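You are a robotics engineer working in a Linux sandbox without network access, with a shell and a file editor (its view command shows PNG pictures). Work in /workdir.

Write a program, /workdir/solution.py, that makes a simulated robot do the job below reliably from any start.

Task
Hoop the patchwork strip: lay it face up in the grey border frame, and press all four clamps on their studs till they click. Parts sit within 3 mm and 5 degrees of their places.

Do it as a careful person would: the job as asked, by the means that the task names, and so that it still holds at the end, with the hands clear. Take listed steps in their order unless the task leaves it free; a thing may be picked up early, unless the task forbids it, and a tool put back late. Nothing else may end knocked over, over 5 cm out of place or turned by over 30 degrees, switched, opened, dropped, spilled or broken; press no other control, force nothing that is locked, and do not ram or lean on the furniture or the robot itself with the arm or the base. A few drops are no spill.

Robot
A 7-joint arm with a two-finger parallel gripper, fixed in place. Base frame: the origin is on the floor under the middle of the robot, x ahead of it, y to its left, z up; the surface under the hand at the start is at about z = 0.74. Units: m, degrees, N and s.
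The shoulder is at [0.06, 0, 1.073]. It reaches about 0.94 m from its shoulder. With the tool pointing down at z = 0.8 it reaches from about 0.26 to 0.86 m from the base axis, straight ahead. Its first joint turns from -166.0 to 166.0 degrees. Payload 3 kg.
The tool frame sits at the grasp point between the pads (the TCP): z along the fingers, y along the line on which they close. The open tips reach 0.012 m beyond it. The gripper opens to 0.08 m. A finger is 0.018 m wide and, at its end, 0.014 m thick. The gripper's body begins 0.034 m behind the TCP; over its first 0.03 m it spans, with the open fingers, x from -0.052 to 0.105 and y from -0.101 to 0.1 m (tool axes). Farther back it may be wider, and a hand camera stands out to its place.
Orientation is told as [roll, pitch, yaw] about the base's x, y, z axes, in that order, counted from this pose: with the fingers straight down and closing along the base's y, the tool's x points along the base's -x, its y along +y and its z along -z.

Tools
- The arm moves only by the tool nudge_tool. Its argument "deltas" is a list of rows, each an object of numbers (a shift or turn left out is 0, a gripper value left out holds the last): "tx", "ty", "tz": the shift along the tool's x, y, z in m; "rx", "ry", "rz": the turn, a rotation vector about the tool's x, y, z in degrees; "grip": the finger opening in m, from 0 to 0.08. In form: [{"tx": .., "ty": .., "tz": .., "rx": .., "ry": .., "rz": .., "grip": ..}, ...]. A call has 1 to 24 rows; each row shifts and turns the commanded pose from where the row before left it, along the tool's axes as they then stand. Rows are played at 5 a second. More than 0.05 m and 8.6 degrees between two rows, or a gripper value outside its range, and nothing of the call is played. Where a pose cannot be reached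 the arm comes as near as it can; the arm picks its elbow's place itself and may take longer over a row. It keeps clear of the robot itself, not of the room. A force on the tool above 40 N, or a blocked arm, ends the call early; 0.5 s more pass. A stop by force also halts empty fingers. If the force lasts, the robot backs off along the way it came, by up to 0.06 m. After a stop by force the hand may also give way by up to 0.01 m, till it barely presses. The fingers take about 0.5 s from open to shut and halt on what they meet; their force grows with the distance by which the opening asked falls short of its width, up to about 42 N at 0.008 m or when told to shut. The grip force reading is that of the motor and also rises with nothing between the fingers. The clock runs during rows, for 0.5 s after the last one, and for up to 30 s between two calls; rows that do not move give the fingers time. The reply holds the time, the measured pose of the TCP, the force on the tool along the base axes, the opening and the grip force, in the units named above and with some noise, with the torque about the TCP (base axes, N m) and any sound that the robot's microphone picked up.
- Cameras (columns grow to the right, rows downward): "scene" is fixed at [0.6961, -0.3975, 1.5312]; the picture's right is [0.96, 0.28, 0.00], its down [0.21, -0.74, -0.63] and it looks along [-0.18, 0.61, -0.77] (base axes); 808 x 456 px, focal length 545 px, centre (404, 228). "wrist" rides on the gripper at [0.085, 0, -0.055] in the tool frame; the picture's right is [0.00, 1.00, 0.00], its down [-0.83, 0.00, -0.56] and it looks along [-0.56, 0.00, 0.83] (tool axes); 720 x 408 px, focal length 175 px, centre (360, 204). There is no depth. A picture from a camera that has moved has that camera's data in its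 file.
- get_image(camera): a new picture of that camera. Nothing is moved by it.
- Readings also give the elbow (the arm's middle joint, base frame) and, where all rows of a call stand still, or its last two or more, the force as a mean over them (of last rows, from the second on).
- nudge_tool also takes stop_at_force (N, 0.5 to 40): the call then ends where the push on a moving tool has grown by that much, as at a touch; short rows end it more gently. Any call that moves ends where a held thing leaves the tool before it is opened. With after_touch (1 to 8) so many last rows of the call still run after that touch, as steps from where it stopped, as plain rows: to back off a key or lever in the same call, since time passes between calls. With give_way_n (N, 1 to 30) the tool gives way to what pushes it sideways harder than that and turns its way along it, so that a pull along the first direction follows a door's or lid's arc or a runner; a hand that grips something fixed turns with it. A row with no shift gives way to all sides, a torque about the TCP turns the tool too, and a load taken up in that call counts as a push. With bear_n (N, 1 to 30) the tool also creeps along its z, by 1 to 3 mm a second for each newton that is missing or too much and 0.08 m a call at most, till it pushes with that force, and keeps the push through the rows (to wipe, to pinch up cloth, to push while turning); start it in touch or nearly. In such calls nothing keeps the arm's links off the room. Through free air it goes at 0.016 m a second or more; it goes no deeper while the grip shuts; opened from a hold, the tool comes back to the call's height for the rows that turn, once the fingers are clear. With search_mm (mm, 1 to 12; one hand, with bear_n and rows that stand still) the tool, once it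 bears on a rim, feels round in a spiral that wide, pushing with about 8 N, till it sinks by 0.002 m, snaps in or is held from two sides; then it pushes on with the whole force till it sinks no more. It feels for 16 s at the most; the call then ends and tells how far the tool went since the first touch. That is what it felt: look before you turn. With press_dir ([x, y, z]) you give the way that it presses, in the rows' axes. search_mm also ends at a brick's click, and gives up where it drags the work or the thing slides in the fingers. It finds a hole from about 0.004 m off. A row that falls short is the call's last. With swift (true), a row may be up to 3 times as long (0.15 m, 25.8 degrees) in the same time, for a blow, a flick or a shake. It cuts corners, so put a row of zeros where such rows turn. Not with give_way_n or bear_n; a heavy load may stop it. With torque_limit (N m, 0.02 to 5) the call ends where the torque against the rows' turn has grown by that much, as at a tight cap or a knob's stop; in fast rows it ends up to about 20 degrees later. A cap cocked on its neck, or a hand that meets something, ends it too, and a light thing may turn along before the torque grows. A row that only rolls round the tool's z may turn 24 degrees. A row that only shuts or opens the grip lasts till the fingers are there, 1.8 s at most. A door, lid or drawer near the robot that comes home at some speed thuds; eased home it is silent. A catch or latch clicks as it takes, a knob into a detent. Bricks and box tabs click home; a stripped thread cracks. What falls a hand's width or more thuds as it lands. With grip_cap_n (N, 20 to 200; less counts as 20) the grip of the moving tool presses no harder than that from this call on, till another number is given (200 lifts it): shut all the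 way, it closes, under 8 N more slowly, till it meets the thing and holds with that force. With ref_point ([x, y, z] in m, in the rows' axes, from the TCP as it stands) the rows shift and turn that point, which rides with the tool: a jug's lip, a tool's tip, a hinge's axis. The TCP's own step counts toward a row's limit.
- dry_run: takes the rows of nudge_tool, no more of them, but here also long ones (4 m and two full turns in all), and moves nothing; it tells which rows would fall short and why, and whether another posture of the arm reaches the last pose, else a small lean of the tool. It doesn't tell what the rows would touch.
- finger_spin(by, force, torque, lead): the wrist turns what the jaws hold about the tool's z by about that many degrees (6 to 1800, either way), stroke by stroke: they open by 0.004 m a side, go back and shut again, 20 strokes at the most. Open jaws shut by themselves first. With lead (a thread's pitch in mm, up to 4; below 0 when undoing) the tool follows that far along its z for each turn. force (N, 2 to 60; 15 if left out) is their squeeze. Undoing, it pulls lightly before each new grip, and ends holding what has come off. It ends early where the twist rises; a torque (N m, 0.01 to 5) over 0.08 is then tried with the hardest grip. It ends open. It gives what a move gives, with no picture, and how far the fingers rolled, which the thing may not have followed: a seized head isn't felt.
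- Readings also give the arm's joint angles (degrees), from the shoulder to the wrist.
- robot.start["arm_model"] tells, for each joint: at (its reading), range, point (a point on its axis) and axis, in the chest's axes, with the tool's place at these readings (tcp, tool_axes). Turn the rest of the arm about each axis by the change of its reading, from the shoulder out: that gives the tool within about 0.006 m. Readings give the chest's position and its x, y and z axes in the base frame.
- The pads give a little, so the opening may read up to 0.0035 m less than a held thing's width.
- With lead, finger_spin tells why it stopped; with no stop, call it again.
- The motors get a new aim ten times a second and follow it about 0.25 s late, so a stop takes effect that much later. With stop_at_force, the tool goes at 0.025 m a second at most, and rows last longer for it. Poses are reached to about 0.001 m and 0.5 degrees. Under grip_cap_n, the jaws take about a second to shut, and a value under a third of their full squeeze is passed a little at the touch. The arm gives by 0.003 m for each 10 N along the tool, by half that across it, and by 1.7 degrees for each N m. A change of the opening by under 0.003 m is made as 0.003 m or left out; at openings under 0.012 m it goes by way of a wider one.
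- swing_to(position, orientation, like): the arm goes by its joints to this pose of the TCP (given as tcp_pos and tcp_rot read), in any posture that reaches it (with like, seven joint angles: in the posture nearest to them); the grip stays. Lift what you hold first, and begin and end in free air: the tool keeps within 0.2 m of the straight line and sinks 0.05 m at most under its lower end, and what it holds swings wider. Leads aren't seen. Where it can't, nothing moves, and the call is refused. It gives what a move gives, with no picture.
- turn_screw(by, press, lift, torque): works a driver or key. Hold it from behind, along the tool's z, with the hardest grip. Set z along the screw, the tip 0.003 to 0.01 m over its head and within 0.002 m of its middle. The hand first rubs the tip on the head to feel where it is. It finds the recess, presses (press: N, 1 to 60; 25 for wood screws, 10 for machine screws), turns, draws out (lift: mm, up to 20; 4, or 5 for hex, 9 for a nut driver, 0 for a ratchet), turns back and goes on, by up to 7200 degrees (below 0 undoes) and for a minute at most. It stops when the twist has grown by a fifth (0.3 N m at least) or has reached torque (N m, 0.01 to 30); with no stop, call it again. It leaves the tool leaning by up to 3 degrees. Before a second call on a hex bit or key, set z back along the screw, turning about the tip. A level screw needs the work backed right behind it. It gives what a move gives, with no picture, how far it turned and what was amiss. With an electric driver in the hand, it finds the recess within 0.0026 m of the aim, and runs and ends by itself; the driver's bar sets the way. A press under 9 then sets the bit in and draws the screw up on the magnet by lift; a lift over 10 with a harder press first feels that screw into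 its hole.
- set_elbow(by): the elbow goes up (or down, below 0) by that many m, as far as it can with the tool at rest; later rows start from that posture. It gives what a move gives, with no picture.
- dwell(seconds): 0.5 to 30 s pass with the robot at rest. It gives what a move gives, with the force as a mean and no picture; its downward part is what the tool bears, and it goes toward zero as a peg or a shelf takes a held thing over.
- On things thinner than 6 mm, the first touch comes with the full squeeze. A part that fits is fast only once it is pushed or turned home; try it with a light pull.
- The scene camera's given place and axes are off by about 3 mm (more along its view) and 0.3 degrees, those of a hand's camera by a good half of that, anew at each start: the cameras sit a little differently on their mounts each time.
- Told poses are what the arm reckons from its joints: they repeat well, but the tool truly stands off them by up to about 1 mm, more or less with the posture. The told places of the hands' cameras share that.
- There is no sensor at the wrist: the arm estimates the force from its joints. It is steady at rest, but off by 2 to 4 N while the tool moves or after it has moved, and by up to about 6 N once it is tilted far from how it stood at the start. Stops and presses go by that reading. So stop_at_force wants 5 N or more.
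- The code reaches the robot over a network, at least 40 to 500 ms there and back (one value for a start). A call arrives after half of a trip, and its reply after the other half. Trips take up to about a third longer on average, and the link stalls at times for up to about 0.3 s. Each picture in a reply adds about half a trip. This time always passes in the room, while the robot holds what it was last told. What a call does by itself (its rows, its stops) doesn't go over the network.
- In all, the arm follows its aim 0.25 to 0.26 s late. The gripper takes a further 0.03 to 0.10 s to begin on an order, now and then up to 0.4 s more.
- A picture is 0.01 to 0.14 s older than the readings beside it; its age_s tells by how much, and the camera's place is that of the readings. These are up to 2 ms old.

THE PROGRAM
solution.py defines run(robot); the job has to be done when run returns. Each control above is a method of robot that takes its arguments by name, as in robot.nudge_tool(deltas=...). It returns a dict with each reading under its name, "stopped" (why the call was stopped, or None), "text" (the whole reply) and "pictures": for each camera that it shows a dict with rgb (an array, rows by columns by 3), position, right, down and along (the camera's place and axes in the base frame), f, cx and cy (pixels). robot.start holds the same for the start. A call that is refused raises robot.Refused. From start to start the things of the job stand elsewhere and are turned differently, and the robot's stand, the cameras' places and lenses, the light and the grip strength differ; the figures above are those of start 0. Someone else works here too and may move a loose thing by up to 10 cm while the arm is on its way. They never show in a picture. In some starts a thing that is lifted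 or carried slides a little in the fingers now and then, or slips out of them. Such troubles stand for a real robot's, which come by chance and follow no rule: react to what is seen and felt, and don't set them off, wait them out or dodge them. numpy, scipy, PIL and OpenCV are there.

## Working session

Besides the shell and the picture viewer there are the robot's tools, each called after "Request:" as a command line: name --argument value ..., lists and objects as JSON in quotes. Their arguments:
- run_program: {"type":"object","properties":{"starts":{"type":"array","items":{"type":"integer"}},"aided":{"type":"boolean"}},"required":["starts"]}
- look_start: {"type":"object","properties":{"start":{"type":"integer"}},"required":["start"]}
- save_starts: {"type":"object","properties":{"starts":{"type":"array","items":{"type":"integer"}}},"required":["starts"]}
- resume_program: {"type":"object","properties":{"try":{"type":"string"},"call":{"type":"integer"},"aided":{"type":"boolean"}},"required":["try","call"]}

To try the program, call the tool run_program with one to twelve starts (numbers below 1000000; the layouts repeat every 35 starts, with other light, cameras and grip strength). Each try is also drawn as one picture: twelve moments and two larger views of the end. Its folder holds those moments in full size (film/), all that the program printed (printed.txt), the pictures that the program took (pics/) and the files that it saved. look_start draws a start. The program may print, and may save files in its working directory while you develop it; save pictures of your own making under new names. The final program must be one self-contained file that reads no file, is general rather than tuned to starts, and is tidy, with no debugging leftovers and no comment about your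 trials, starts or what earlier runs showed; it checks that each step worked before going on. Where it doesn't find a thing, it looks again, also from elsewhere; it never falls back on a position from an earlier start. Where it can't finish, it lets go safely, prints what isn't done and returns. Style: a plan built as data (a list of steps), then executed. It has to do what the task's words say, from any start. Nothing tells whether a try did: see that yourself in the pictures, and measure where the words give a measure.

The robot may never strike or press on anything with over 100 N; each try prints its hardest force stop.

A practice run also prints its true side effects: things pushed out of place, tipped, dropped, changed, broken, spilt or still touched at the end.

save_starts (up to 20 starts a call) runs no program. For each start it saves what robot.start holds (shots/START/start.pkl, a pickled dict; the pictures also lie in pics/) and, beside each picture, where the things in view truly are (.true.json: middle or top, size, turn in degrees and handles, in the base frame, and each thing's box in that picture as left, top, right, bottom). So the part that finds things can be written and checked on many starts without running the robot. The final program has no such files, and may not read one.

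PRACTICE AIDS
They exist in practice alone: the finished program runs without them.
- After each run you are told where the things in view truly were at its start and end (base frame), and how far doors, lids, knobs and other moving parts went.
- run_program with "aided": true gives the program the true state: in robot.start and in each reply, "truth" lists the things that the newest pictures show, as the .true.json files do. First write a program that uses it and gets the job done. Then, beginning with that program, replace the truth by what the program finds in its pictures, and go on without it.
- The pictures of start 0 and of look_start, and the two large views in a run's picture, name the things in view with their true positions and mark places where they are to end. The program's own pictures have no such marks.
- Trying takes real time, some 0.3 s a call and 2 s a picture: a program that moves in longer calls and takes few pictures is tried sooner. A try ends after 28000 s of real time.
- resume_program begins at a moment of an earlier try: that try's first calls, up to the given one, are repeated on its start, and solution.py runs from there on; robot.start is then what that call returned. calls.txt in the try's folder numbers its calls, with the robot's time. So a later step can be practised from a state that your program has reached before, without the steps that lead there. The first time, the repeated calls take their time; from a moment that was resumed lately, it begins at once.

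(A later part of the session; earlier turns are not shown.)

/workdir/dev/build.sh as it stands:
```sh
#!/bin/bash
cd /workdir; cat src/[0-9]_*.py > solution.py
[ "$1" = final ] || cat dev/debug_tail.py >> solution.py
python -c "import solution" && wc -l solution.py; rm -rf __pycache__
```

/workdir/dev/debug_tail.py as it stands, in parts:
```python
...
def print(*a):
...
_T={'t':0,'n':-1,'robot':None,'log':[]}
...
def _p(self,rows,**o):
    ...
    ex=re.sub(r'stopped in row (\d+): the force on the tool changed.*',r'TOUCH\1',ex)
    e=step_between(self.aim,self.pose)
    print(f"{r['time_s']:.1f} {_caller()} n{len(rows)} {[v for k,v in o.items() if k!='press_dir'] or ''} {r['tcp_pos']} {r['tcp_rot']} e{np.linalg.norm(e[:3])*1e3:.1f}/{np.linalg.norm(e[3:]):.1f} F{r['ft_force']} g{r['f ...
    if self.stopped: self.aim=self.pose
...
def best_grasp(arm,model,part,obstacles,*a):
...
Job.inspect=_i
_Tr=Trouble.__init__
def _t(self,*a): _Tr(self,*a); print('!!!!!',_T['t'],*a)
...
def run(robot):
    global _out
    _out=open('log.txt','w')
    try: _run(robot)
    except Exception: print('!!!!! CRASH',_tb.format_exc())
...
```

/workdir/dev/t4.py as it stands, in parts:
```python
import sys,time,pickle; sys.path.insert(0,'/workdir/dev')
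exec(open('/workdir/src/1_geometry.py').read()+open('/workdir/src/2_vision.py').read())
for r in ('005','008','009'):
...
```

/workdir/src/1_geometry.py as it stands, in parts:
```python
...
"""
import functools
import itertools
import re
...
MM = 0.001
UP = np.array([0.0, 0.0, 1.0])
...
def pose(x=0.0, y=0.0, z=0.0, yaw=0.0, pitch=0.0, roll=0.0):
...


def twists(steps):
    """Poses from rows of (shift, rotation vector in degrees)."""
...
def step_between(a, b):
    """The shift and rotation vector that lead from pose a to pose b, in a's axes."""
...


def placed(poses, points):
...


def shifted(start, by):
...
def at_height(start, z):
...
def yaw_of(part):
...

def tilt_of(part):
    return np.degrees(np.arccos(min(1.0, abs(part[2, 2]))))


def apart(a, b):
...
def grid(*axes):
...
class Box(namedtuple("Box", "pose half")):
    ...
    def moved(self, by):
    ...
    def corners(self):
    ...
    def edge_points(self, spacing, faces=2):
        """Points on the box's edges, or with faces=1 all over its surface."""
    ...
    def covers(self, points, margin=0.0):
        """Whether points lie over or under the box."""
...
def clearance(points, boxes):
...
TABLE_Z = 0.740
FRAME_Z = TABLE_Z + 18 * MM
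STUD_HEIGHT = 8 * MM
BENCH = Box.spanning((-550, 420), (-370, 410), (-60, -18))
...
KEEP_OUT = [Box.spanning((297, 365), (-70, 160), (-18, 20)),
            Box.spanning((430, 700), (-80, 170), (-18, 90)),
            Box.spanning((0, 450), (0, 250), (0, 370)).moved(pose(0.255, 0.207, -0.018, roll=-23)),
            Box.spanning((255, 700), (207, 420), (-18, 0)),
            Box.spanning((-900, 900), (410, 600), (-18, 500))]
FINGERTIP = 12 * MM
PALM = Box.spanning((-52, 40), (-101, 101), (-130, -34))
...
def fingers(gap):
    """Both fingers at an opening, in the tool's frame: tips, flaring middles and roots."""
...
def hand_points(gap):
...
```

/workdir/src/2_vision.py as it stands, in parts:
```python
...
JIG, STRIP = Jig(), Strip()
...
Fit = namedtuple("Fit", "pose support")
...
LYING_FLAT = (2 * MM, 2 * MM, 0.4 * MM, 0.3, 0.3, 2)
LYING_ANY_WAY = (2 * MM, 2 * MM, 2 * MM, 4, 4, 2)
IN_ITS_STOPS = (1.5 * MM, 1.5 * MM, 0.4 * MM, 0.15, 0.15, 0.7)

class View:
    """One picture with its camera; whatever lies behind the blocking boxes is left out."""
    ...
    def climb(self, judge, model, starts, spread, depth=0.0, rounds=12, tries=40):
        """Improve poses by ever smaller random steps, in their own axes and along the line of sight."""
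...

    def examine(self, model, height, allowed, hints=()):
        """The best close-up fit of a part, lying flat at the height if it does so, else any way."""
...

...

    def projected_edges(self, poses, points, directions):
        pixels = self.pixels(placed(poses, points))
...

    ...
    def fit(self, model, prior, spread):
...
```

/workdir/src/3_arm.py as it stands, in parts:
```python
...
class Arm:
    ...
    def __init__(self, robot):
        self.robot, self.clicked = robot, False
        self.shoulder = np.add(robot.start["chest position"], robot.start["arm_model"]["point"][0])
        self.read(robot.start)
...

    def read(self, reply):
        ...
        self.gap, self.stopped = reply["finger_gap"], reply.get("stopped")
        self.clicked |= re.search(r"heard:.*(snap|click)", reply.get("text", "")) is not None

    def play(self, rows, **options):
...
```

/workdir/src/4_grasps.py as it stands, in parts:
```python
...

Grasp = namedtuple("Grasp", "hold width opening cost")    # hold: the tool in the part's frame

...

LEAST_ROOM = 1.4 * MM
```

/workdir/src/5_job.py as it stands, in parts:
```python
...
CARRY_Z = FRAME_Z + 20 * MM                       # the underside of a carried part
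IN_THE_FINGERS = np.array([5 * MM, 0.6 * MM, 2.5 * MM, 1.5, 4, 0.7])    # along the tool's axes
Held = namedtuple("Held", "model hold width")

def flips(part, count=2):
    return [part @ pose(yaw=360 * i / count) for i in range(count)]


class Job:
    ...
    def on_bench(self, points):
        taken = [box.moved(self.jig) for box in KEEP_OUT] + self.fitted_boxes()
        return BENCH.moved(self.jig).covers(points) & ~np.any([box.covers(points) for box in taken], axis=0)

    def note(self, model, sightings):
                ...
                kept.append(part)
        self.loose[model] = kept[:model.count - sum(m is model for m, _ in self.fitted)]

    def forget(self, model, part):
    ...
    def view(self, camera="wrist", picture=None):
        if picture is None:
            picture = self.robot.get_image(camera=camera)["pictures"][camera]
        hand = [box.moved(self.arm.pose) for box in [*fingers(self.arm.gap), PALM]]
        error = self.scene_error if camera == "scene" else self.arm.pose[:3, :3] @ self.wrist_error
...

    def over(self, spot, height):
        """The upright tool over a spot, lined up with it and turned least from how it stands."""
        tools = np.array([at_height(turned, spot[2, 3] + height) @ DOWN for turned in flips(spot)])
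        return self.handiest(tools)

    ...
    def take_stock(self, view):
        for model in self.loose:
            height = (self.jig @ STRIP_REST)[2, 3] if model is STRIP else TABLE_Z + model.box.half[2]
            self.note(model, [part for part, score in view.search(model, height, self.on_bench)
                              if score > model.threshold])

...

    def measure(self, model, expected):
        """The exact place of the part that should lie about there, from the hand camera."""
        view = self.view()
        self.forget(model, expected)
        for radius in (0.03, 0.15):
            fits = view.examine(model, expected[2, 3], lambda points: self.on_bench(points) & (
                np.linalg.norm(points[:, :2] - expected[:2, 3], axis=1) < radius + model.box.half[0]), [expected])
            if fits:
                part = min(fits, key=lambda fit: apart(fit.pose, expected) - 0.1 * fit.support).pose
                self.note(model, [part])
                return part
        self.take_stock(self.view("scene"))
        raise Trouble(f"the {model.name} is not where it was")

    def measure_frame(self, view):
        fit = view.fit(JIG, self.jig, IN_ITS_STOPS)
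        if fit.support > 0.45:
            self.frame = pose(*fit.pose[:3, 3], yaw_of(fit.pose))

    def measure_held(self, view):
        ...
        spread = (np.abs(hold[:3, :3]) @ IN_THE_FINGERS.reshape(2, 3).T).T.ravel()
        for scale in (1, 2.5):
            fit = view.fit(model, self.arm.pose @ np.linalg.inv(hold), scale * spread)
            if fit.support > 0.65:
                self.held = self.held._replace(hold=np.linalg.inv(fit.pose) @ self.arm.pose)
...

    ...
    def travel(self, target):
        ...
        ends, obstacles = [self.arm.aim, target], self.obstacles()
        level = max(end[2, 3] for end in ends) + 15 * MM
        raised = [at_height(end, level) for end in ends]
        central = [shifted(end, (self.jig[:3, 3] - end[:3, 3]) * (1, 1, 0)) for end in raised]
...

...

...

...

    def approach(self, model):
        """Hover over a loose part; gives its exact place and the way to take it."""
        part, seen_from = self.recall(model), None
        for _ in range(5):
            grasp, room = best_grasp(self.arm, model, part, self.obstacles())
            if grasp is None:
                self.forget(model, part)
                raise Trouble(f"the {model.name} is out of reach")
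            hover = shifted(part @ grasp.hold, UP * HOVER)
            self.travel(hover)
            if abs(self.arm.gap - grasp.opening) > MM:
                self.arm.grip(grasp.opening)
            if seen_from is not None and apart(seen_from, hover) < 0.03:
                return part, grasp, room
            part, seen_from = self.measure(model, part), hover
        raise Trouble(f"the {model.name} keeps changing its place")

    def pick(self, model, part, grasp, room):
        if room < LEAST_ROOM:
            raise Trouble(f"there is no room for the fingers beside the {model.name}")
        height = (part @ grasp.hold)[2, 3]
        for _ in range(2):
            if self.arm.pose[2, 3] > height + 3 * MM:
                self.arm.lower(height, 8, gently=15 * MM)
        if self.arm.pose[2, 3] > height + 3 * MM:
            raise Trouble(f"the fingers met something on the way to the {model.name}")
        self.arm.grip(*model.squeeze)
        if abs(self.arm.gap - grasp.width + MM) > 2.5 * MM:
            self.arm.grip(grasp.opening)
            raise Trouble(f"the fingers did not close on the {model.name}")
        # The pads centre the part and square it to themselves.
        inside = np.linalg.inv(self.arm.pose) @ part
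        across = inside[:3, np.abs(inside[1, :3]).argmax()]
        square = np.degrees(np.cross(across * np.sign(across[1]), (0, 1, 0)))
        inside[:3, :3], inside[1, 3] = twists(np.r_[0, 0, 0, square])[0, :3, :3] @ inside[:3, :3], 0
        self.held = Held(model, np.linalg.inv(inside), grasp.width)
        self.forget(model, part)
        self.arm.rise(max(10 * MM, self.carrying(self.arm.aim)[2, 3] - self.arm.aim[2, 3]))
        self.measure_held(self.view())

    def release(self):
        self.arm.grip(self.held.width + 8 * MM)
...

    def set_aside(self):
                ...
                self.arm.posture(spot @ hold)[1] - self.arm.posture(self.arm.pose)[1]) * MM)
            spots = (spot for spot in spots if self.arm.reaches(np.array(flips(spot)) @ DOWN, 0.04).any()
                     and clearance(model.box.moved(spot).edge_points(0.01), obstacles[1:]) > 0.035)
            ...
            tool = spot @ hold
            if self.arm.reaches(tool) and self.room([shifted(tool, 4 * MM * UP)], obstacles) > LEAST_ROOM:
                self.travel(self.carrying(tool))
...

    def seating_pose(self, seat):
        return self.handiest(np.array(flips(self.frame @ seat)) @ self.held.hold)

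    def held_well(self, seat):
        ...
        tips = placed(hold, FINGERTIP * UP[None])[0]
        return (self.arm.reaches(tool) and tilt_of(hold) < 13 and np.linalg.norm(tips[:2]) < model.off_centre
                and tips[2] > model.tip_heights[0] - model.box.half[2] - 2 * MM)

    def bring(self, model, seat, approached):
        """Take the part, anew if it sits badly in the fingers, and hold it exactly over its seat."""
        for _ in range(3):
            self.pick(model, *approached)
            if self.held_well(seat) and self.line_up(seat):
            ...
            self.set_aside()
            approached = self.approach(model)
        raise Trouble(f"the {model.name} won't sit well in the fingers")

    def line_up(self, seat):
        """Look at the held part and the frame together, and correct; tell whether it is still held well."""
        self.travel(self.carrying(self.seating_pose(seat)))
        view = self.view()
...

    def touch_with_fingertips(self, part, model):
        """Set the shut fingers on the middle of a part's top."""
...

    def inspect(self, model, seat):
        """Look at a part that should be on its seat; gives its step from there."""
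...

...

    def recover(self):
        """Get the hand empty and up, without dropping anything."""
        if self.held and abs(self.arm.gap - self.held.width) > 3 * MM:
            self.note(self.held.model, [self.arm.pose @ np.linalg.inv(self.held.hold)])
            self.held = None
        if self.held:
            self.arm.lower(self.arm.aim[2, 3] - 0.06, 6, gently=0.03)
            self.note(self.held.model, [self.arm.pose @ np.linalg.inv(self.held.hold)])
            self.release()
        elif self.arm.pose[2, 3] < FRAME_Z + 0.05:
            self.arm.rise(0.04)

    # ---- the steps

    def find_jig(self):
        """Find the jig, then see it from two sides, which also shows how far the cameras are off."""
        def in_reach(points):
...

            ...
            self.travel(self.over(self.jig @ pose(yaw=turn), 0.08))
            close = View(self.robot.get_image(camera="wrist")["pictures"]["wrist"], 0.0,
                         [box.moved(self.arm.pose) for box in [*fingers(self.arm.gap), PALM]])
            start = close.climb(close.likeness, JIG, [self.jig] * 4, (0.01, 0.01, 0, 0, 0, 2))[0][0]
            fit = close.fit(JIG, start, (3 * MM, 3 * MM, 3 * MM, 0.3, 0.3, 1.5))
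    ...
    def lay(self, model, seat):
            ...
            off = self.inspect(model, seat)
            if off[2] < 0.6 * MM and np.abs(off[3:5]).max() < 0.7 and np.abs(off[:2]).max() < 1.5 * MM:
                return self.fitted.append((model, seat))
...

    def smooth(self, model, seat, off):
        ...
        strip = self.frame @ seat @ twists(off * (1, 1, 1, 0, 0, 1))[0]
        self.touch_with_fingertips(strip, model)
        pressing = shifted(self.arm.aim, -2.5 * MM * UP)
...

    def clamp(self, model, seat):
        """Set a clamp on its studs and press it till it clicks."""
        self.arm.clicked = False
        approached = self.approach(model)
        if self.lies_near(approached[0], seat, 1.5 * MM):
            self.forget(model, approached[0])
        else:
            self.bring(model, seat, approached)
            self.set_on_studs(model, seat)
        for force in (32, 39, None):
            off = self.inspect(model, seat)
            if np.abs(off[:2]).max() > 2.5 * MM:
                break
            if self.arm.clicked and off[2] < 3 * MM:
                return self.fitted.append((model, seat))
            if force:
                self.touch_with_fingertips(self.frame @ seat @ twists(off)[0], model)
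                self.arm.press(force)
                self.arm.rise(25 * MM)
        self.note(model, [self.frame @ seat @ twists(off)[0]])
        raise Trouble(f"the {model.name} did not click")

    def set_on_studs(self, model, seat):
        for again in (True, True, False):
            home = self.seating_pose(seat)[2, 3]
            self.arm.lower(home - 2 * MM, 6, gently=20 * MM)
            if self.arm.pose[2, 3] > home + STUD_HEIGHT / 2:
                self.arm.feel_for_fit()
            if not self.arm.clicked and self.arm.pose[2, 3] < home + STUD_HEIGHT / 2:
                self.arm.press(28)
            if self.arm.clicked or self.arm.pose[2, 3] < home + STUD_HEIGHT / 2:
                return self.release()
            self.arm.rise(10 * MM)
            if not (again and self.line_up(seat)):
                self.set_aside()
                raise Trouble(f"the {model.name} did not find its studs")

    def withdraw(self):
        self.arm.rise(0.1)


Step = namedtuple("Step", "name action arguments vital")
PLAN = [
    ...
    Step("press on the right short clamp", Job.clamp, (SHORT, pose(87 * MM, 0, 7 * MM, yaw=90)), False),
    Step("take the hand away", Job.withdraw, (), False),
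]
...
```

```bash
cd /workdir; python - <<'EOF'
def edit(p,*pairs):
    s=open(p).read()
    for a,b in pairs:
        assert s.count(a)==1,(p,a,s.count(a))
        s=s.replace(a,b)
    open(p,'w').write(s)
def between(p,a,b,new):
    s=open(p).read(); i=s.index(a); j=s.index(b,i) if b else len(s)
    open(p,'w').write(s[:i]+new+s[j:])
open('dev/ed.py','w').write('''def edit(p,*pairs):
    s=open(p).read()
    for a,b in pairs:
        assert s.count(a)==1,(p,a,s.count(a))
        s=s.replace(a,b)
    open(p,'w').write(s)
def between(p,a,b,new):
    s=open(p).read(); i=s.index(a); j=s.index(b,i) if b else len(s)
    open(p,'w').write(s[:i]+new+s[j:])
V,A,G,J,GEO='src/2_vision.py','src/3_arm.py','src/4_grasps.py','src/5_job.py','src/1_geometry.py'
''')
V,A,G,J='src/2_vision.py','src/3_arm.py','src/4_grasps.py','src/5_job.py'
between(V,"    def examine(self","    def projected_edges",'''    def examine(self, model, height, allowed, hint):
        """The exact pose of a part seen from close by, lying flat at the height or else any way; or None."""
        def judged(start, spread):
            at, support = self.fit(model, start, spread)
            likeness = self.likeness(model, at[None])[0]
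            possible = allowed(at[None, :3, 3])[0] and model.box.moved(at).corners()[:, 2].min() > TABLE_Z - 3 * MM
            return Fit(at, possible * min(support, likeness + 0.15))

        fits = [judged(start, LYING_FLAT) for start, score in self.search(model, height, allowed, [hint])[:2]
                if score > model.threshold]
        if not any(fit.support > 0.85 for fit in fits):
            starts = [start for z in TABLE_Z + np.array([7, 17, 27]) * MM
                      for start, _ in self.search(model, z, allowed, keep=4)[:2]]
            if starts:
                starts, _ = self.climb(self.likeness, model, starts * 3, (3 * MM, 3 * MM, 0, 6, 6, 3), 6 * MM, rounds=20)
                fits += [judged(start, LYING_ANY_WAY) for start in starts[:5]]
        best = max(fits, key=lambda fit: fit.support, default=Fit(None, 0.0))
        return best.pose if best.support > 0.68 else None

''')
edit(A,("        self.robot, self.clicked = robot, False\n","        self.robot, self.clicks, self.pops = robot, 0, 0\n"),
('''        self.clicked |= re.search(r"heard:.*(snap|click)", reply.get("text", "")) is not None
''','''        self.listen(reply)

    def listen(self, reply):
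        """Count the clamps that snap on and those that pop off again."""
        sounds = " ".join(re.findall(r"heard:(.*)", reply.get("text", "")))
        self.clicks += sounds.count("snap") + sounds.count("click")
        self.pops += sounds.count("pop")

    def picture(self, camera):
        reply = self.robot.get_image(camera=camera)
        self.listen(reply)
        return reply["pictures"][camera]
'''),("5 * MM, 1.5 * MM ","5 * MM, 1.4 * MM "))
edit(G,("\n\nLEAST_ROOM = 1.4 * MM\n",""),("Grasp = namedtuple","LEAST_ROOM = 1.4 * MM\nGrasp = namedtuple"))
edit(J,("IN_THE_FINGERS = np.array([5 * MM, 0.6 * MM, 2.5 * MM, 1.5, 4, 0.7])","IN_THE_FINGERS = np.array([5 * MM, 0.6 * MM, 2.5 * MM, 0.7, 4, 0.7])"),
('''        taken = [box.moved(self.jig) for box in KEEP_OUT] + self.fitted_boxes()
        return BENCH.moved(self.jig).covers(points) & ~np.any([box.covers(points) for box in taken], axis=0)
''','''        points = placed(np.linalg.inv(self.jig), points)
        return BENCH.covers(points) & ~np.any([box.covers(points) for box in KEEP_OUT], axis=0)
'''),
('''        if picture is None:
            picture = self.robot.get_image(camera=camera)["pictures"][camera]
''','''        picture = picture or self.arm.picture(camera)
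'''),
('''            close = View(self.robot.get_image(camera="wrist")["pictures"]["wrist"], 0.0,
                         [box.moved(self.arm.pose) for box in [*fingers(self.arm.gap), PALM]])
''','''            close = self.view()
'''),
('''        for model in self.loose:
            height''','''        for model in self.loose:
            if not self.missing(model):
                continue
            height'''),
("        self.loose[model] = kept[:model.count - sum(m is model for m, _ in self.fitted)]\n",'''        self.loose[model] = kept[:self.missing(model)]

    def missing(self, model):
        return model.count - sum(fitted is model for fitted, _ in self.fitted)
'''),
("def flips(part, count=2):\n    return [part @ pose(yaw=360 * i / count) for i in range(count)]\n",'''def flips(part):
    return np.array([part, part @ pose(yaw=180)])


def squared(hold):
    """A hold after the pads have centred the part and squared it to themselves."""
    inside = np.linalg.inv(hold)
    across = inside[:3, np.abs(inside[1, :3]).argmax()]
    turn = np.degrees(np.cross(across * np.sign(across[1]), (0, 1, 0)))
    inside[:3, :3], inside[1, 3] = twists(np.r_[0, 0, 0, turn])[0, :3, :3] @ inside[:3, :3], 0
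    return np.linalg.inv(inside)
'''),
("np.array(flips(spot)) @ DOWN","flips(spot) @ DOWN"),("np.array(flips(self.frame @ seat))","flips(self.frame @ seat)"),
("        tools = np.array([at_height(turned, spot[2, 3] + height) @ DOWN for turned in flips(spot)])\n        return self.handiest(tools)","        return self.handiest(flips(shifted(spot, UP * height)) @ DOWN)"),
("view.fit(model, self.arm.pose @ np.linalg.inv(hold), scale * spread)\n            if fit.support > 0.65:","view.fit(model, self.arm.pose @ np.linalg.inv(squared(hold)), scale * spread)\n            if fit.support > good:"),
("for scale in (1, 2.5):","for scale, good in ((1, 0.8), (3, 0.7)):"),
("shifted(tool, 4 * MM * UP)], obstacles) > LEAST_ROOM","shifted(tool, 10 * MM * UP)], obstacles) > LEAST_ROOM"),
("and tilt_of(hold) < 13 and","and tilt_of(hold) < 13 and abs(hold[2, 1]) < 0.035\n                and"),
)
between(J,"    def measure(self","    def measure_frame",'''    def measure(self, model, expected):
        """The exact place of the part that should lie about there, from the hand camera."""
        view = self.view()
        self.forget(model, expected)
        self.take_stock(view)
        for radius in model.box.half[0] + np.array([0.02, 0.14]):
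            part = view.examine(model, expected[2, 3], lambda points: self.on_bench(points) & (
                np.linalg.norm(points[:, :2] - expected[:2, 3], axis=1) < radius), expected)
            if part is not None:
                self.note(model, [part])
                return part
        raise Trouble(f"the {model.name} is not where it was")

''')
between(J,"    def approach(self","    def release(self",'''    def approach(self, model):
        """Hover over a loose part that the fingers can take; gives its exact place and the grasp."""
        part, seen_from = self.recall(model), None
        for _ in range(10):
            grasp, room = best_grasp(self.arm, model, part, self.obstacles())
            hover = shifted(part @ grasp.hold if grasp else self.fingertip_pose(model, part), UP * HOVER)
            self.travel(hover)
            if grasp and abs(self.arm.gap - grasp.opening) > MM:
                self.arm.grip(grasp.opening)
            if seen_from is None or apart(seen_from, hover) > 0.03:
                part, seen_from = self.measure(model, part), hover
            elif room < LEAST_ROOM:
                part, seen_from = self.drag(model, part), None
            else:
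                return part, grasp
        raise Trouble(f"the fingers can't get at the {model.name}")

    def fingertip_pose(self, model, part):
        """A pose with the shut fingertips on a part's top: upright on its middle, or leaning to reach it."""
        tools = [self.over(level(part), model.box.half[2] + FINGERTIP)]
        for lean, along, turn in grid((0, 15, 30, 38), (0, 0.7, -0.7), (0, 180)):
            spot = placed(part, np.array([[along, 0, 1]]) * model.box.half)[0]
            outward = np.angle(complex(*(spot - self.arm.shoulder)[:2]), deg=True)
            tools.append(pose(*spot, outward) @ pose(z=9 * MM * np.sin(np.radians(lean)), pitch=-lean)
                         @ pose(z=FINGERTIP, yaw=turn) @ DOWN)
        obstacles = self.obstacles()
        for tool in tools:
            if self.arm.reaches(tool) and clearance(placed(shifted(tool, 3 * MM * UP), hand_points(0)), obstacles) > 0:
                return tool
        self.forget(model, part)
        raise Trouble(f"the {model.name} is out of reach")

    def touch(self, model, part):
        """Set the shut fingertips on a part's top."""
        tool = self.fingertip_pose(model, part)
        self.arm.grip(0, 20)
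        self.travel(shifted(tool, 20 * MM * UP))
        if not self.arm.lower(tool[2, 3] - 5 * MM, 5):
            raise Trouble(f"the fingertips missed the {model.name}")

    def drag(self, model, part):
        """Draw a part by its top to where it has more room and lies nearer; gives its new place."""
        self.touch(model, part)
        self.forget(model, part)
        pressing, obstacles = shifted(self.arm.aim, -3 * MM * UP), self.obstacles()[1:]
        outline = model.box.moved(shifted(part, 2 * MM * UP)).edge_points(5 * MM)

        def gain(way):
            rooms = [clearance(outline + share * way, obstacles) for share in (0, 0.1, 0.3, 0.6, 1)]
            tools = np.array([shifted(self.arm.aim, share * way + 3 * MM * UP) for share in (0.5, 1)])
            free = min(rooms) > min(rooms[0], 3 * MM) - MM and self.room(tools, obstacles) > 0
            stretch = self.arm.posture(shifted(level(part), way) @ DOWN)[0]
            return min(rooms[-1], 0.025) - max(stretch, 0.68) + (free and self.arm.reaches(tools).all())

        way = max((pose(yaw=turn)[:3, 0] * length for turn, length in grid(range(0, 360, 15), (0.03, 0.06))), key=gain)
        self.arm.follow(self.arm.path([pressing], CREEP) + self.arm.path([shifted(pressing, way)], SLOW, pressing),
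                        stop_at_force=20)
        self.arm.rise(35 * MM)
        self.note(model, [shifted(part, way)])
        return self.loose[model][0]

    def pick(self, model, part, grasp):
        height = (part @ grasp.hold)[2, 3]
        self.arm.lower(height, 8, gently=15 * MM)
        if self.arm.pose[2, 3] > height + 3 * MM:
            raise Trouble(f"the fingers met something on the way to the {model.name}")
        self.arm.grip(*model.squeeze)
        if abs(self.arm.gap - grasp.width + MM) > 2.5 * MM:
            self.arm.grip(grasp.opening)
            raise Trouble(f"the fingers did not close on the {model.name}")
        self.held = Held(model, squared(np.linalg.inv(part) @ self.arm.pose), grasp.width)
        self.forget(model, part)
        self.arm.rise(max(10 * MM, self.carrying(self.arm.aim)[2, 3] - self.arm.aim[2, 3]))
        self.measure_held(self.view())

''')
between(J,"    def touch_with_fingertips","    def inspect","")
edit(J,("self.touch_with_fingertips(strip, model)","self.touch(model, strip)"),("off[2] < 0.6 * MM","off[2] < 0.9 * MM"))
between(J,"    def recover(self","    # ---- the steps",'''    def recover(self):
        """Get the hand empty and up, without dropping anything."""
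        if self.held and self.arm.gap > self.held.width - 3 * MM and self.held.model.holds(self.arm.gap):
            with contextlib.suppress(Trouble):
                self.arm.rise(max(0, self.carrying(self.arm.aim)[2, 3] - self.arm.aim[2, 3]))
                return self.set_aside()
        if self.held:
            if self.held.model.holds(self.arm.gap):
                self.arm.lower(self.arm.aim[2, 3] - 0.06, 6, gently=0.03)
            below = at_height(level(self.arm.pose @ np.linalg.inv(self.held.hold)), FRAME_Z)
            self.note(self.held.model, [below])
            self.release()
        elif self.arm.pose[2, 3] < FRAME_Z + 0.05:
            self.arm.rise(0.04)

'''.replace("self.held and self.arm.gap > self.held.width - 3 * MM and self.held.model.holds(self.arm.gap)","self.holding()").replace("self.held.model.holds(self.arm.gap)","self.holding()").replace("    def recover(self):",'''    def holding(self):
        return self.held is not None and abs(self.arm.gap - self.held.width) < 2 * MM

    def recover(self):'''))
between(J,"    def clamp(self","Step = namedtuple",'''    def clamp(self, model, seat):
        """Set a clamp on its studs and press it till it clicks."""
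        clicks = self.arm.clicks
        part, grasp = self.approach(model)
        if self.lies_near(part, seat, 2 * MM):
            self.forget(model, part)
        else:
            self.bring(model, seat, part, grasp)
            self.set_on_studs(model, seat)
        for force in (32, 39, None):
            off = self.inspect(model, seat)
            if np.abs(off[:2]).max() > 2.5 * MM:
                break
            if self.arm.clicks > clicks and off[2] < 3 * MM:
                return self.fitted.append((model, seat))
            if force:
                self.press(model, self.frame @ seat @ twists(off)[0], force)
        self.note(model, [self.frame @ seat @ twists(off)[0]])
        raise Trouble(f"the {model.name} did not click")

    def set_on_studs(self, model, seat):
        for again in (True, True, False):
            home, clicks = self.seating_pose(seat)[2, 3], self.arm.clicks
            # A firm first push lets the studs' chamfers draw the clamp in.
            self.arm.lower(home - 12 * MM, 16, gently=30 * MM)
            if self.arm.pose[2, 3] > home + STUD_HEIGHT / 2:
                self.arm.feel_for_fit()
            if self.arm.pose[2, 3] < home + STUD_HEIGHT / 2:
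                if self.arm.clicks == clicks:
                    self.arm.press(28)
                return self.release()
            self.arm.rise(10 * MM)
            if not (again and self.line_up(seat)):
                raise Trouble(f"the {model.name} did not find its studs")

    def press(self, model, part, force):
        self.touch(model, part)
        self.arm.press(force)
        self.arm.rise(25 * MM)

    def press_home(self):
        """Press again if a clamp has popped off since it clicked."""
        clamps = [(model, seat) for model, seat in self.fitted if model is not STRIP]
        for model, seat in clamps:
            if self.arm.clicks - self.arm.pops < len(clamps):
                self.press(model, self.frame @ seat, 36)
        if self.arm.clicks - self.arm.pops < len(clamps):
            raise Trouble("a clamp has popped off and won't click again")

    def withdraw(self):
        self.arm.rise(0.1)


''')
edit(J,('''        approached = self.approach(model)
        if self.lies_near(approached[0], seat, 5 * MM):
            self.forget(model, approached[0])
        else:
            self.bring(model, seat, approached)
''','''        part, grasp = self.approach(model)
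        if self.lies_near(part, seat, 5 * MM):
            self.forget(model, part)
        else:
            self.bring(model, seat, part, grasp)
'''),("def bring(self, model, seat, approached):","def bring(self, model, seat, part, grasp):"),("self.pick(model, *approached)","self.pick(model, part, grasp)"),
("            approached = self.approach(model)","            part, grasp = self.approach(model)"),
('''    Step("take the hand away"''','''    Step("see that all clamps hold", Job.press_home, (), False),
    Step("take the hand away"'''),
("        level = max(end[2, 3] for end in ends) + 15 * MM\n        raised = [at_height(end, level) for end in ends]","        raised = [at_height(end, max(ends[0][2, 3], ends[1][2, 3]) + 15 * MM) for end in ends]"),
("self.frame = pose(*fit.pose[:3, 3], yaw_of(fit.pose))","self.frame = level(fit.pose)"),
)
edit('src/1_geometry.py',("import functools\n","import contextlib\nimport functools\n"),("def tilt_of(part):",'''def level(part):
    return pose(*part[:3, 3], yaw_of(part))


def tilt_of(part):'''))
edit('dev/debug_tail.py',("    e=step_between(self.aim,self.pose)\n","    e=step_between(self.aim,self.pose); ev=np.round((self.pose-self.aim)[:3,3]*1e3,1).tolist()\n"),("e{np.linalg.norm(e[:3])*1e3:.1f}/","e{ev}/"),
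("_Tr=Trouble.__init__","""_ph=Job.withdraw
def _w(self):
    _ph(self); print('!!! clicks',self.arm.clicks,'pops',self.arm.pops,'searches',_T.get('s',0),'smooth',_T.get('m',0),'aside',_T.get('a',0),'drag',_T.get('d',0),'tip-press',_T.get('p',0))
PLAN[-1]=PLAN[-1]._replace(action=_w)
def _count(c,n,k):
    f=getattr(c,n)
    def _g(*a,**kw):
        _T[k]=_T.get(k,0)+1; return f(*a,**kw)
    setattr(c,n,_g)
for _a in ((Arm,'feel_for_fit','s'),(Job,'smooth','m'),(Job,'set_aside','a'),(Job,'drag','d'),(Job,'press','p')): _count(*_a)
_Tr=Trouble.__init__"""))
EOF
sed -i 's/^def run(robot):\n    global _out/&/' dev/debug_tail.py; python - <<'EOF'
p='/workdir/dev/debug_tail.py'; s=open(p).read()
s=s.replace("    _out=open('log.txt','w')\n","    _out=open('log.txt','w'); _T.update(n=-1,log=[],s=0,m=0,a=0,d=0,p=0)\n"); open(p,'w').write(s)
EOF
dev/build.sh; python -m pyflakes solution.py 2>/dev/null | head
```

```text
1210 solution.py
```

Request:
run_program --starts '[1,19,22,36,30,34]'

```text
start 1: the program ran to its end; ended at 259 s after 147 calls; force stops 1, the hardest at 43 N; side effects: none; picture: runs/012_start1/film.png
truly, at the start (base frame, m): patchwork strip middle [0.753, 0.287, 0.766], turned -90.0 degrees; long frame clamp middle [0.828, 0.287, 0.747], turned 82.0 degrees; long frame clamp middle [0.68, 0.089, 0.747], turned -107.0 degrees; short frame clamp middle [0.388, 0.325, 0.747], turned 147.0 degrees; short frame clamp middle [0.767, 0.072, 0.747], turned 42.0 degrees; border frame middle [0.613, 0.287, 0.758], turned -90.0 degrees; thumb nut middle [0.58, -0.043, 0.762], turned -90.0 degrees; number ring middle [0.632, -0.043, 0.76], turned -90.0 degrees; tension spring middle [0.684, -0.043, 0.766], turned -90.0 degrees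; parts board middle [0.658, -0.043, 0.752], turned 0.0 degrees
truly, at the end (base frame, m): patchwork strip middle [0.614, 0.287, 0.756], turned -90.0 degrees; long frame clamp middle [0.579, 0.287, 0.765], turned 90.0 degrees; long frame clamp middle [0.647, 0.287, 0.765], turned -90.0 degrees; short frame clamp middle [0.614, 0.373, 0.765], turned 90.0 degrees; short frame clamp middle [0.613, 0.2, 0.765], turned 89.0 degrees; border frame middle [0.613, 0.287, 0.758], turned -90.0 degrees; number ring middle [0.632, -0.043, 0.76], turned -90.0 degrees; thumb nut middle [0.58, -0.043, 0.762], turned -90.0 degrees; tension spring middle [0.684, -0.043, 0.766], turned -90.0 degrees; parts board middle [0.658, -0.043, 0.752], turned 0.0 degrees; spring cup middle [0.736, -0.043, 0.76], turned -90.0 degrees; tensioner block middle [0.648, -0.183, 0.788], turned -90.0 degrees
!!!!! 104.8 the arm was stopped: stopped in row 5: the held thing left the tool; the commanded pose is now the measured one
!!!!! 141.8 the long clamp did not click
!!! clicks 4 pops 0 searches 0 smooth 0 aside 2 drag 0 tip-press 2
The strip is hooped.

start 19: the program ran to its end; ended at 263 s after 125 calls; force stops 0; side effects: none; picture: runs/012_start19/film.png
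truly, at the start (base frame, m): patchwork strip middle [0.753, 0.337, 0.766], turned -90.0 degrees; long frame clamp middle [0.835, 0.413, 0.747], turned -116.0 degrees; long frame clamp middle [0.715, 0.137, 0.747], turned 59.0 degrees; short frame clamp middle [0.646, 0.529, 0.747], turned -26.0 degrees; short frame clamp middle [0.528, 0.133, 0.747], turned 37.0 degrees; thumb nut middle [0.58, 0.007, 0.762], turned -90.0 degrees; number ring middle [0.632, 0.007, 0.76], turned -90.0 degrees; tension spring middle [0.684, 0.007, 0.766], turned -90.0 degrees; parts board middle [0.658, 0.007, 0.752], turned 0.0 degrees; tensioner block middle [0.648, -0.133, 0.788], turned -90.0 degrees; spring cup middle [0.736, 0.007, 0.76], turned -90.0 degrees; rusty disc middle [0.758, -0.143, 0.742], turned -90.0 degrees; scrap tray middle [0.598, -0.283, 0.749], turned -90.0 degrees; spare disc holder middle [0.718, -0.273, 0.752], turned -90.0 degrees; border frame middle [0.613, 0.337, 0.758], turned -90.0 degrees; tensioner leaflet middle [0.919, -0.133, 0.873], turned -90.0 degrees
truly, at the end (base frame, m): patchwork strip middle [0.613, 0.337, 0.756], turned -91.0 degrees; long frame clamp middle [0.579, 0.337, 0.765], turned -91.0 degrees; long frame clamp middle [0.647, 0.337, 0.765], turned 90.0 degrees; short frame clamp middle [0.614, 0.423, 0.765], turned -90.0 degrees; short frame clamp middle [0.612, 0.25, 0.765], turned 88.0 degrees; border frame middle [0.613, 0.337, 0.758], turned -91.0 degrees; number ring middle [0.632, 0.007, 0.76], turned -90.0 degrees; thumb nut middle [0.58, 0.007, 0.762], turned -90.0 degrees; tension spring middle [0.684, 0.007, 0.766], turned -90.0 degrees; parts board middle [0.658, 0.007, 0.752], turned 0.0 degrees; spring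 cup middle [0.736, 0.007, 0.76], turned -90.0 degrees; tensioner block middle [0.648, -0.133, 0.788], turned -90.0 degrees
!!! clicks 4 pops 0 searches 2 smooth 1 aside 1 drag 1 tip-press 0
The strip is hooped.

start 22: the program ran to its end; ended at 212 s after 114 calls; force stops 0; side effects: none; picture: runs/012_start22/film.png
truly, at the start (base frame, m): patchwork strip middle [0.753, -0.013, 0.766], turned -90.0 degrees; long frame clamp middle [0.911, 0.075, 0.747], turned -66.0 degrees; long frame clamp middle [0.515, -0.238, 0.747], turned 178.0 degrees; short frame clamp middle [0.762, 0.192, 0.747], turned -60.0 degrees; short frame clamp middle [0.746, -0.187, 0.747], turned -47.0 degrees; border frame middle [0.613, -0.013, 0.758], turned -90.0 degrees
truly, at the end (base frame, m): patchwork strip middle [0.614, -0.013, 0.756], turned -90.0 degrees; long frame clamp middle [0.579, -0.012, 0.765], turned -90.0 degrees; long frame clamp middle [0.647, -0.013, 0.765], turned -90.0 degrees; short frame clamp middle [0.613, -0.099, 0.765], turned -90.0 degrees; short frame clamp middle [0.614, 0.074, 0.765], turned -89.0 degrees; border frame middle [0.613, -0.013, 0.758], turned -90.0 degrees; number ring middle [0.632, -0.343, 0.76], turned -90.0 degrees; thumb nut middle [0.58, -0.343, 0.762], turned -90.0 degrees; tension spring middle [0.684, -0.343, 0.766], turned -90.0 degrees; parts board middle [0.658, -0.343, 0.752], turned 0.0 degrees; spring cup middle [0.736, -0.343, 0.76], turned -90.0 degrees; tensioner block middle [0.648, -0.483, 0.788], turned -90.0 degrees
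!!!!! 171.1 the short clamp is not where it was
!!!!! 175.6 the short clamp is not where it was
!!! clicks 4 pops 0 searches 0 smooth 0 aside 1 drag 0 tip-press 1
The strip is hooped.

start 36: the program ran to its end; ended at 214 s after 104 calls; force stops 0; side effects: none; picture: runs/012_start36/film.png
truly, at the start (base frame, m): patchwork strip middle [0.753, 0.287, 0.766], turned -90.0 degrees; long frame clamp middle [0.828, 0.287, 0.747], turned 82.0 degrees; long frame clamp middle [0.68, 0.088, 0.747], turned -107.0 degrees; short frame clamp middle [0.388, 0.324, 0.747], turned 147.0 degrees; short frame clamp middle [0.767, 0.071, 0.747], turned 42.0 degrees
truly, at the end (base frame, m): patchwork strip middle [0.612, 0.286, 0.756], turned -90.0 degrees; long frame clamp middle [0.579, 0.287, 0.765], turned 90.0 degrees; long frame clamp middle [0.647, 0.287, 0.765], turned -90.0 degrees; short frame clamp middle [0.613, 0.373, 0.765], turned 90.0 degrees; short frame clamp middle [0.612, 0.2, 0.765], turned 89.0 degrees; border frame middle [0.613, 0.287, 0.758], turned -90.0 degrees; number ring middle [0.632, -0.043, 0.76], turned -90.0 degrees; thumb nut middle [0.58, -0.043, 0.762], turned -90.0 degrees; tension spring middle [0.684, -0.043, 0.766], turned -90.0 degrees; parts board middle [0.658, -0.043, 0.752], turned 0.0 degrees; spring cup middle [0.736, -0.043, 0.76], turned -90.0 degrees; tensioner block middle [0.648, -0.183, 0.788], turned -90.0 degrees
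!!! clicks 4 pops 0 searches 0 smooth 0 aside 1 drag 0 tip-press 0
The strip is hooped.

start 30: the program ran to its end; ended at 205 s after 102 calls; force stops 0; side effects: none; picture: runs/012_start30/film.png
truly, at the start (base frame, m): patchwork strip middle [0.753, 0.187, 0.766], turned -90.0 degrees; long frame clamp middle [0.465, 0.348, 0.747], turned 11.0 degrees; long frame clamp middle [0.691, -0.074, 0.747], turned -168.0 degrees; short frame clamp middle [0.74, 0.39, 0.747], turned 63.0 degrees; short frame clamp middle [0.493, 0.274, 0.747], turned -16.0 degrees; thumb nut middle [0.58, -0.143, 0.762], turned -90.0 degrees; number ring middle [0.632, -0.143, 0.76], turned -90.0 degrees; parts board middle [0.658, -0.143, 0.752], turned 0.0 degrees; tension spring middle [0.684, -0.143, 0.766], turned -90.0 degrees; tensioner block middle [0.648, -0.283, 0.788], turned -90.0 degrees; spring cup middle [0.736, -0.143, 0.76], turned -90.0 degrees; scrap tray middle [0.598, -0.433, 0.749], turned -90.0 degrees
truly, at the end (base frame, m): patchwork strip middle [0.614, 0.188, 0.756], turned -90.0 degrees; long frame clamp middle [0.647, 0.188, 0.765], turned -90.0 degrees; long frame clamp middle [0.579, 0.188, 0.765], turned -90.0 degrees; short frame clamp middle [0.613, 0.101, 0.765], turned 90.0 degrees; short frame clamp middle [0.613, 0.274, 0.765], turned -90.0 degrees; border frame middle [0.613, 0.188, 0.758], turned -90.0 degrees; number ring middle [0.632, -0.143, 0.76], turned -90.0 degrees; thumb nut middle [0.58, -0.143, 0.762], turned -90.0 degrees; tension spring middle [0.684, -0.143, 0.766], turned -90.0 degrees; parts board middle [0.658, -0.143, 0.752], turned 0.0 degrees; spring cup middle [0.736, -0.143, 0.76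], turned -90.0 degrees; tensioner block middle [0.648, -0.283, 0.788], turned -90.0 degrees
!!! clicks 4 pops 0 searches 1 smooth 0 aside 1 drag 0 tip-press 0
The strip is hooped.

start 34: the program ran to its end; ended at 284 s after 136 calls; force stops 0; side effects: none; picture: runs/012_start34/film.png
truly, at the start (base frame, m): patchwork strip middle [0.753, 0.287, 0.766], turned -90.0 degrees; long frame clamp middle [0.512, 0.392, 0.747], turned 107.0 degrees; long frame clamp middle [0.392, 0.249, 0.747], turned 133.0 degrees; short frame clamp middle [0.71, 0.565, 0.747], turned -163.0 degrees; short frame clamp middle [0.818, 0.193, 0.747], turned -153.0 degrees
truly, at the end (base frame, m): patchwork strip middle [0.612, 0.287, 0.756], turned -90.0 degrees; long frame clamp middle [0.647, 0.287, 0.765], turned 90.0 degrees; long frame clamp middle [0.579, 0.287, 0.765], turned 90.0 degrees; short frame clamp middle [0.613, 0.201, 0.765], turned 90.0 degrees; short frame clamp middle [0.613, 0.374, 0.765], turned -90.0 degrees; border frame middle [0.613, 0.287, 0.758], turned -90.0 degrees; number ring middle [0.632, -0.043, 0.76], turned -90.0 degrees; thumb nut middle [0.58, -0.043, 0.762], turned -90.0 degrees; tension spring middle [0.684, -0.043, 0.766], turned -90.0 degrees; parts board middle [0.658, -0.043, 0.752], turned 0.0 degrees; spring cup middle [0.736, -0.043, 0.76], turned -90.0 degrees; tensioner block middle [0.648, -0.183, 0.788], turned -90.0 degrees
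!!! clicks 4 pops 0 searches 0 smooth 0 aside 3 drag 0 tip-press 0
The strip is hooped.
```

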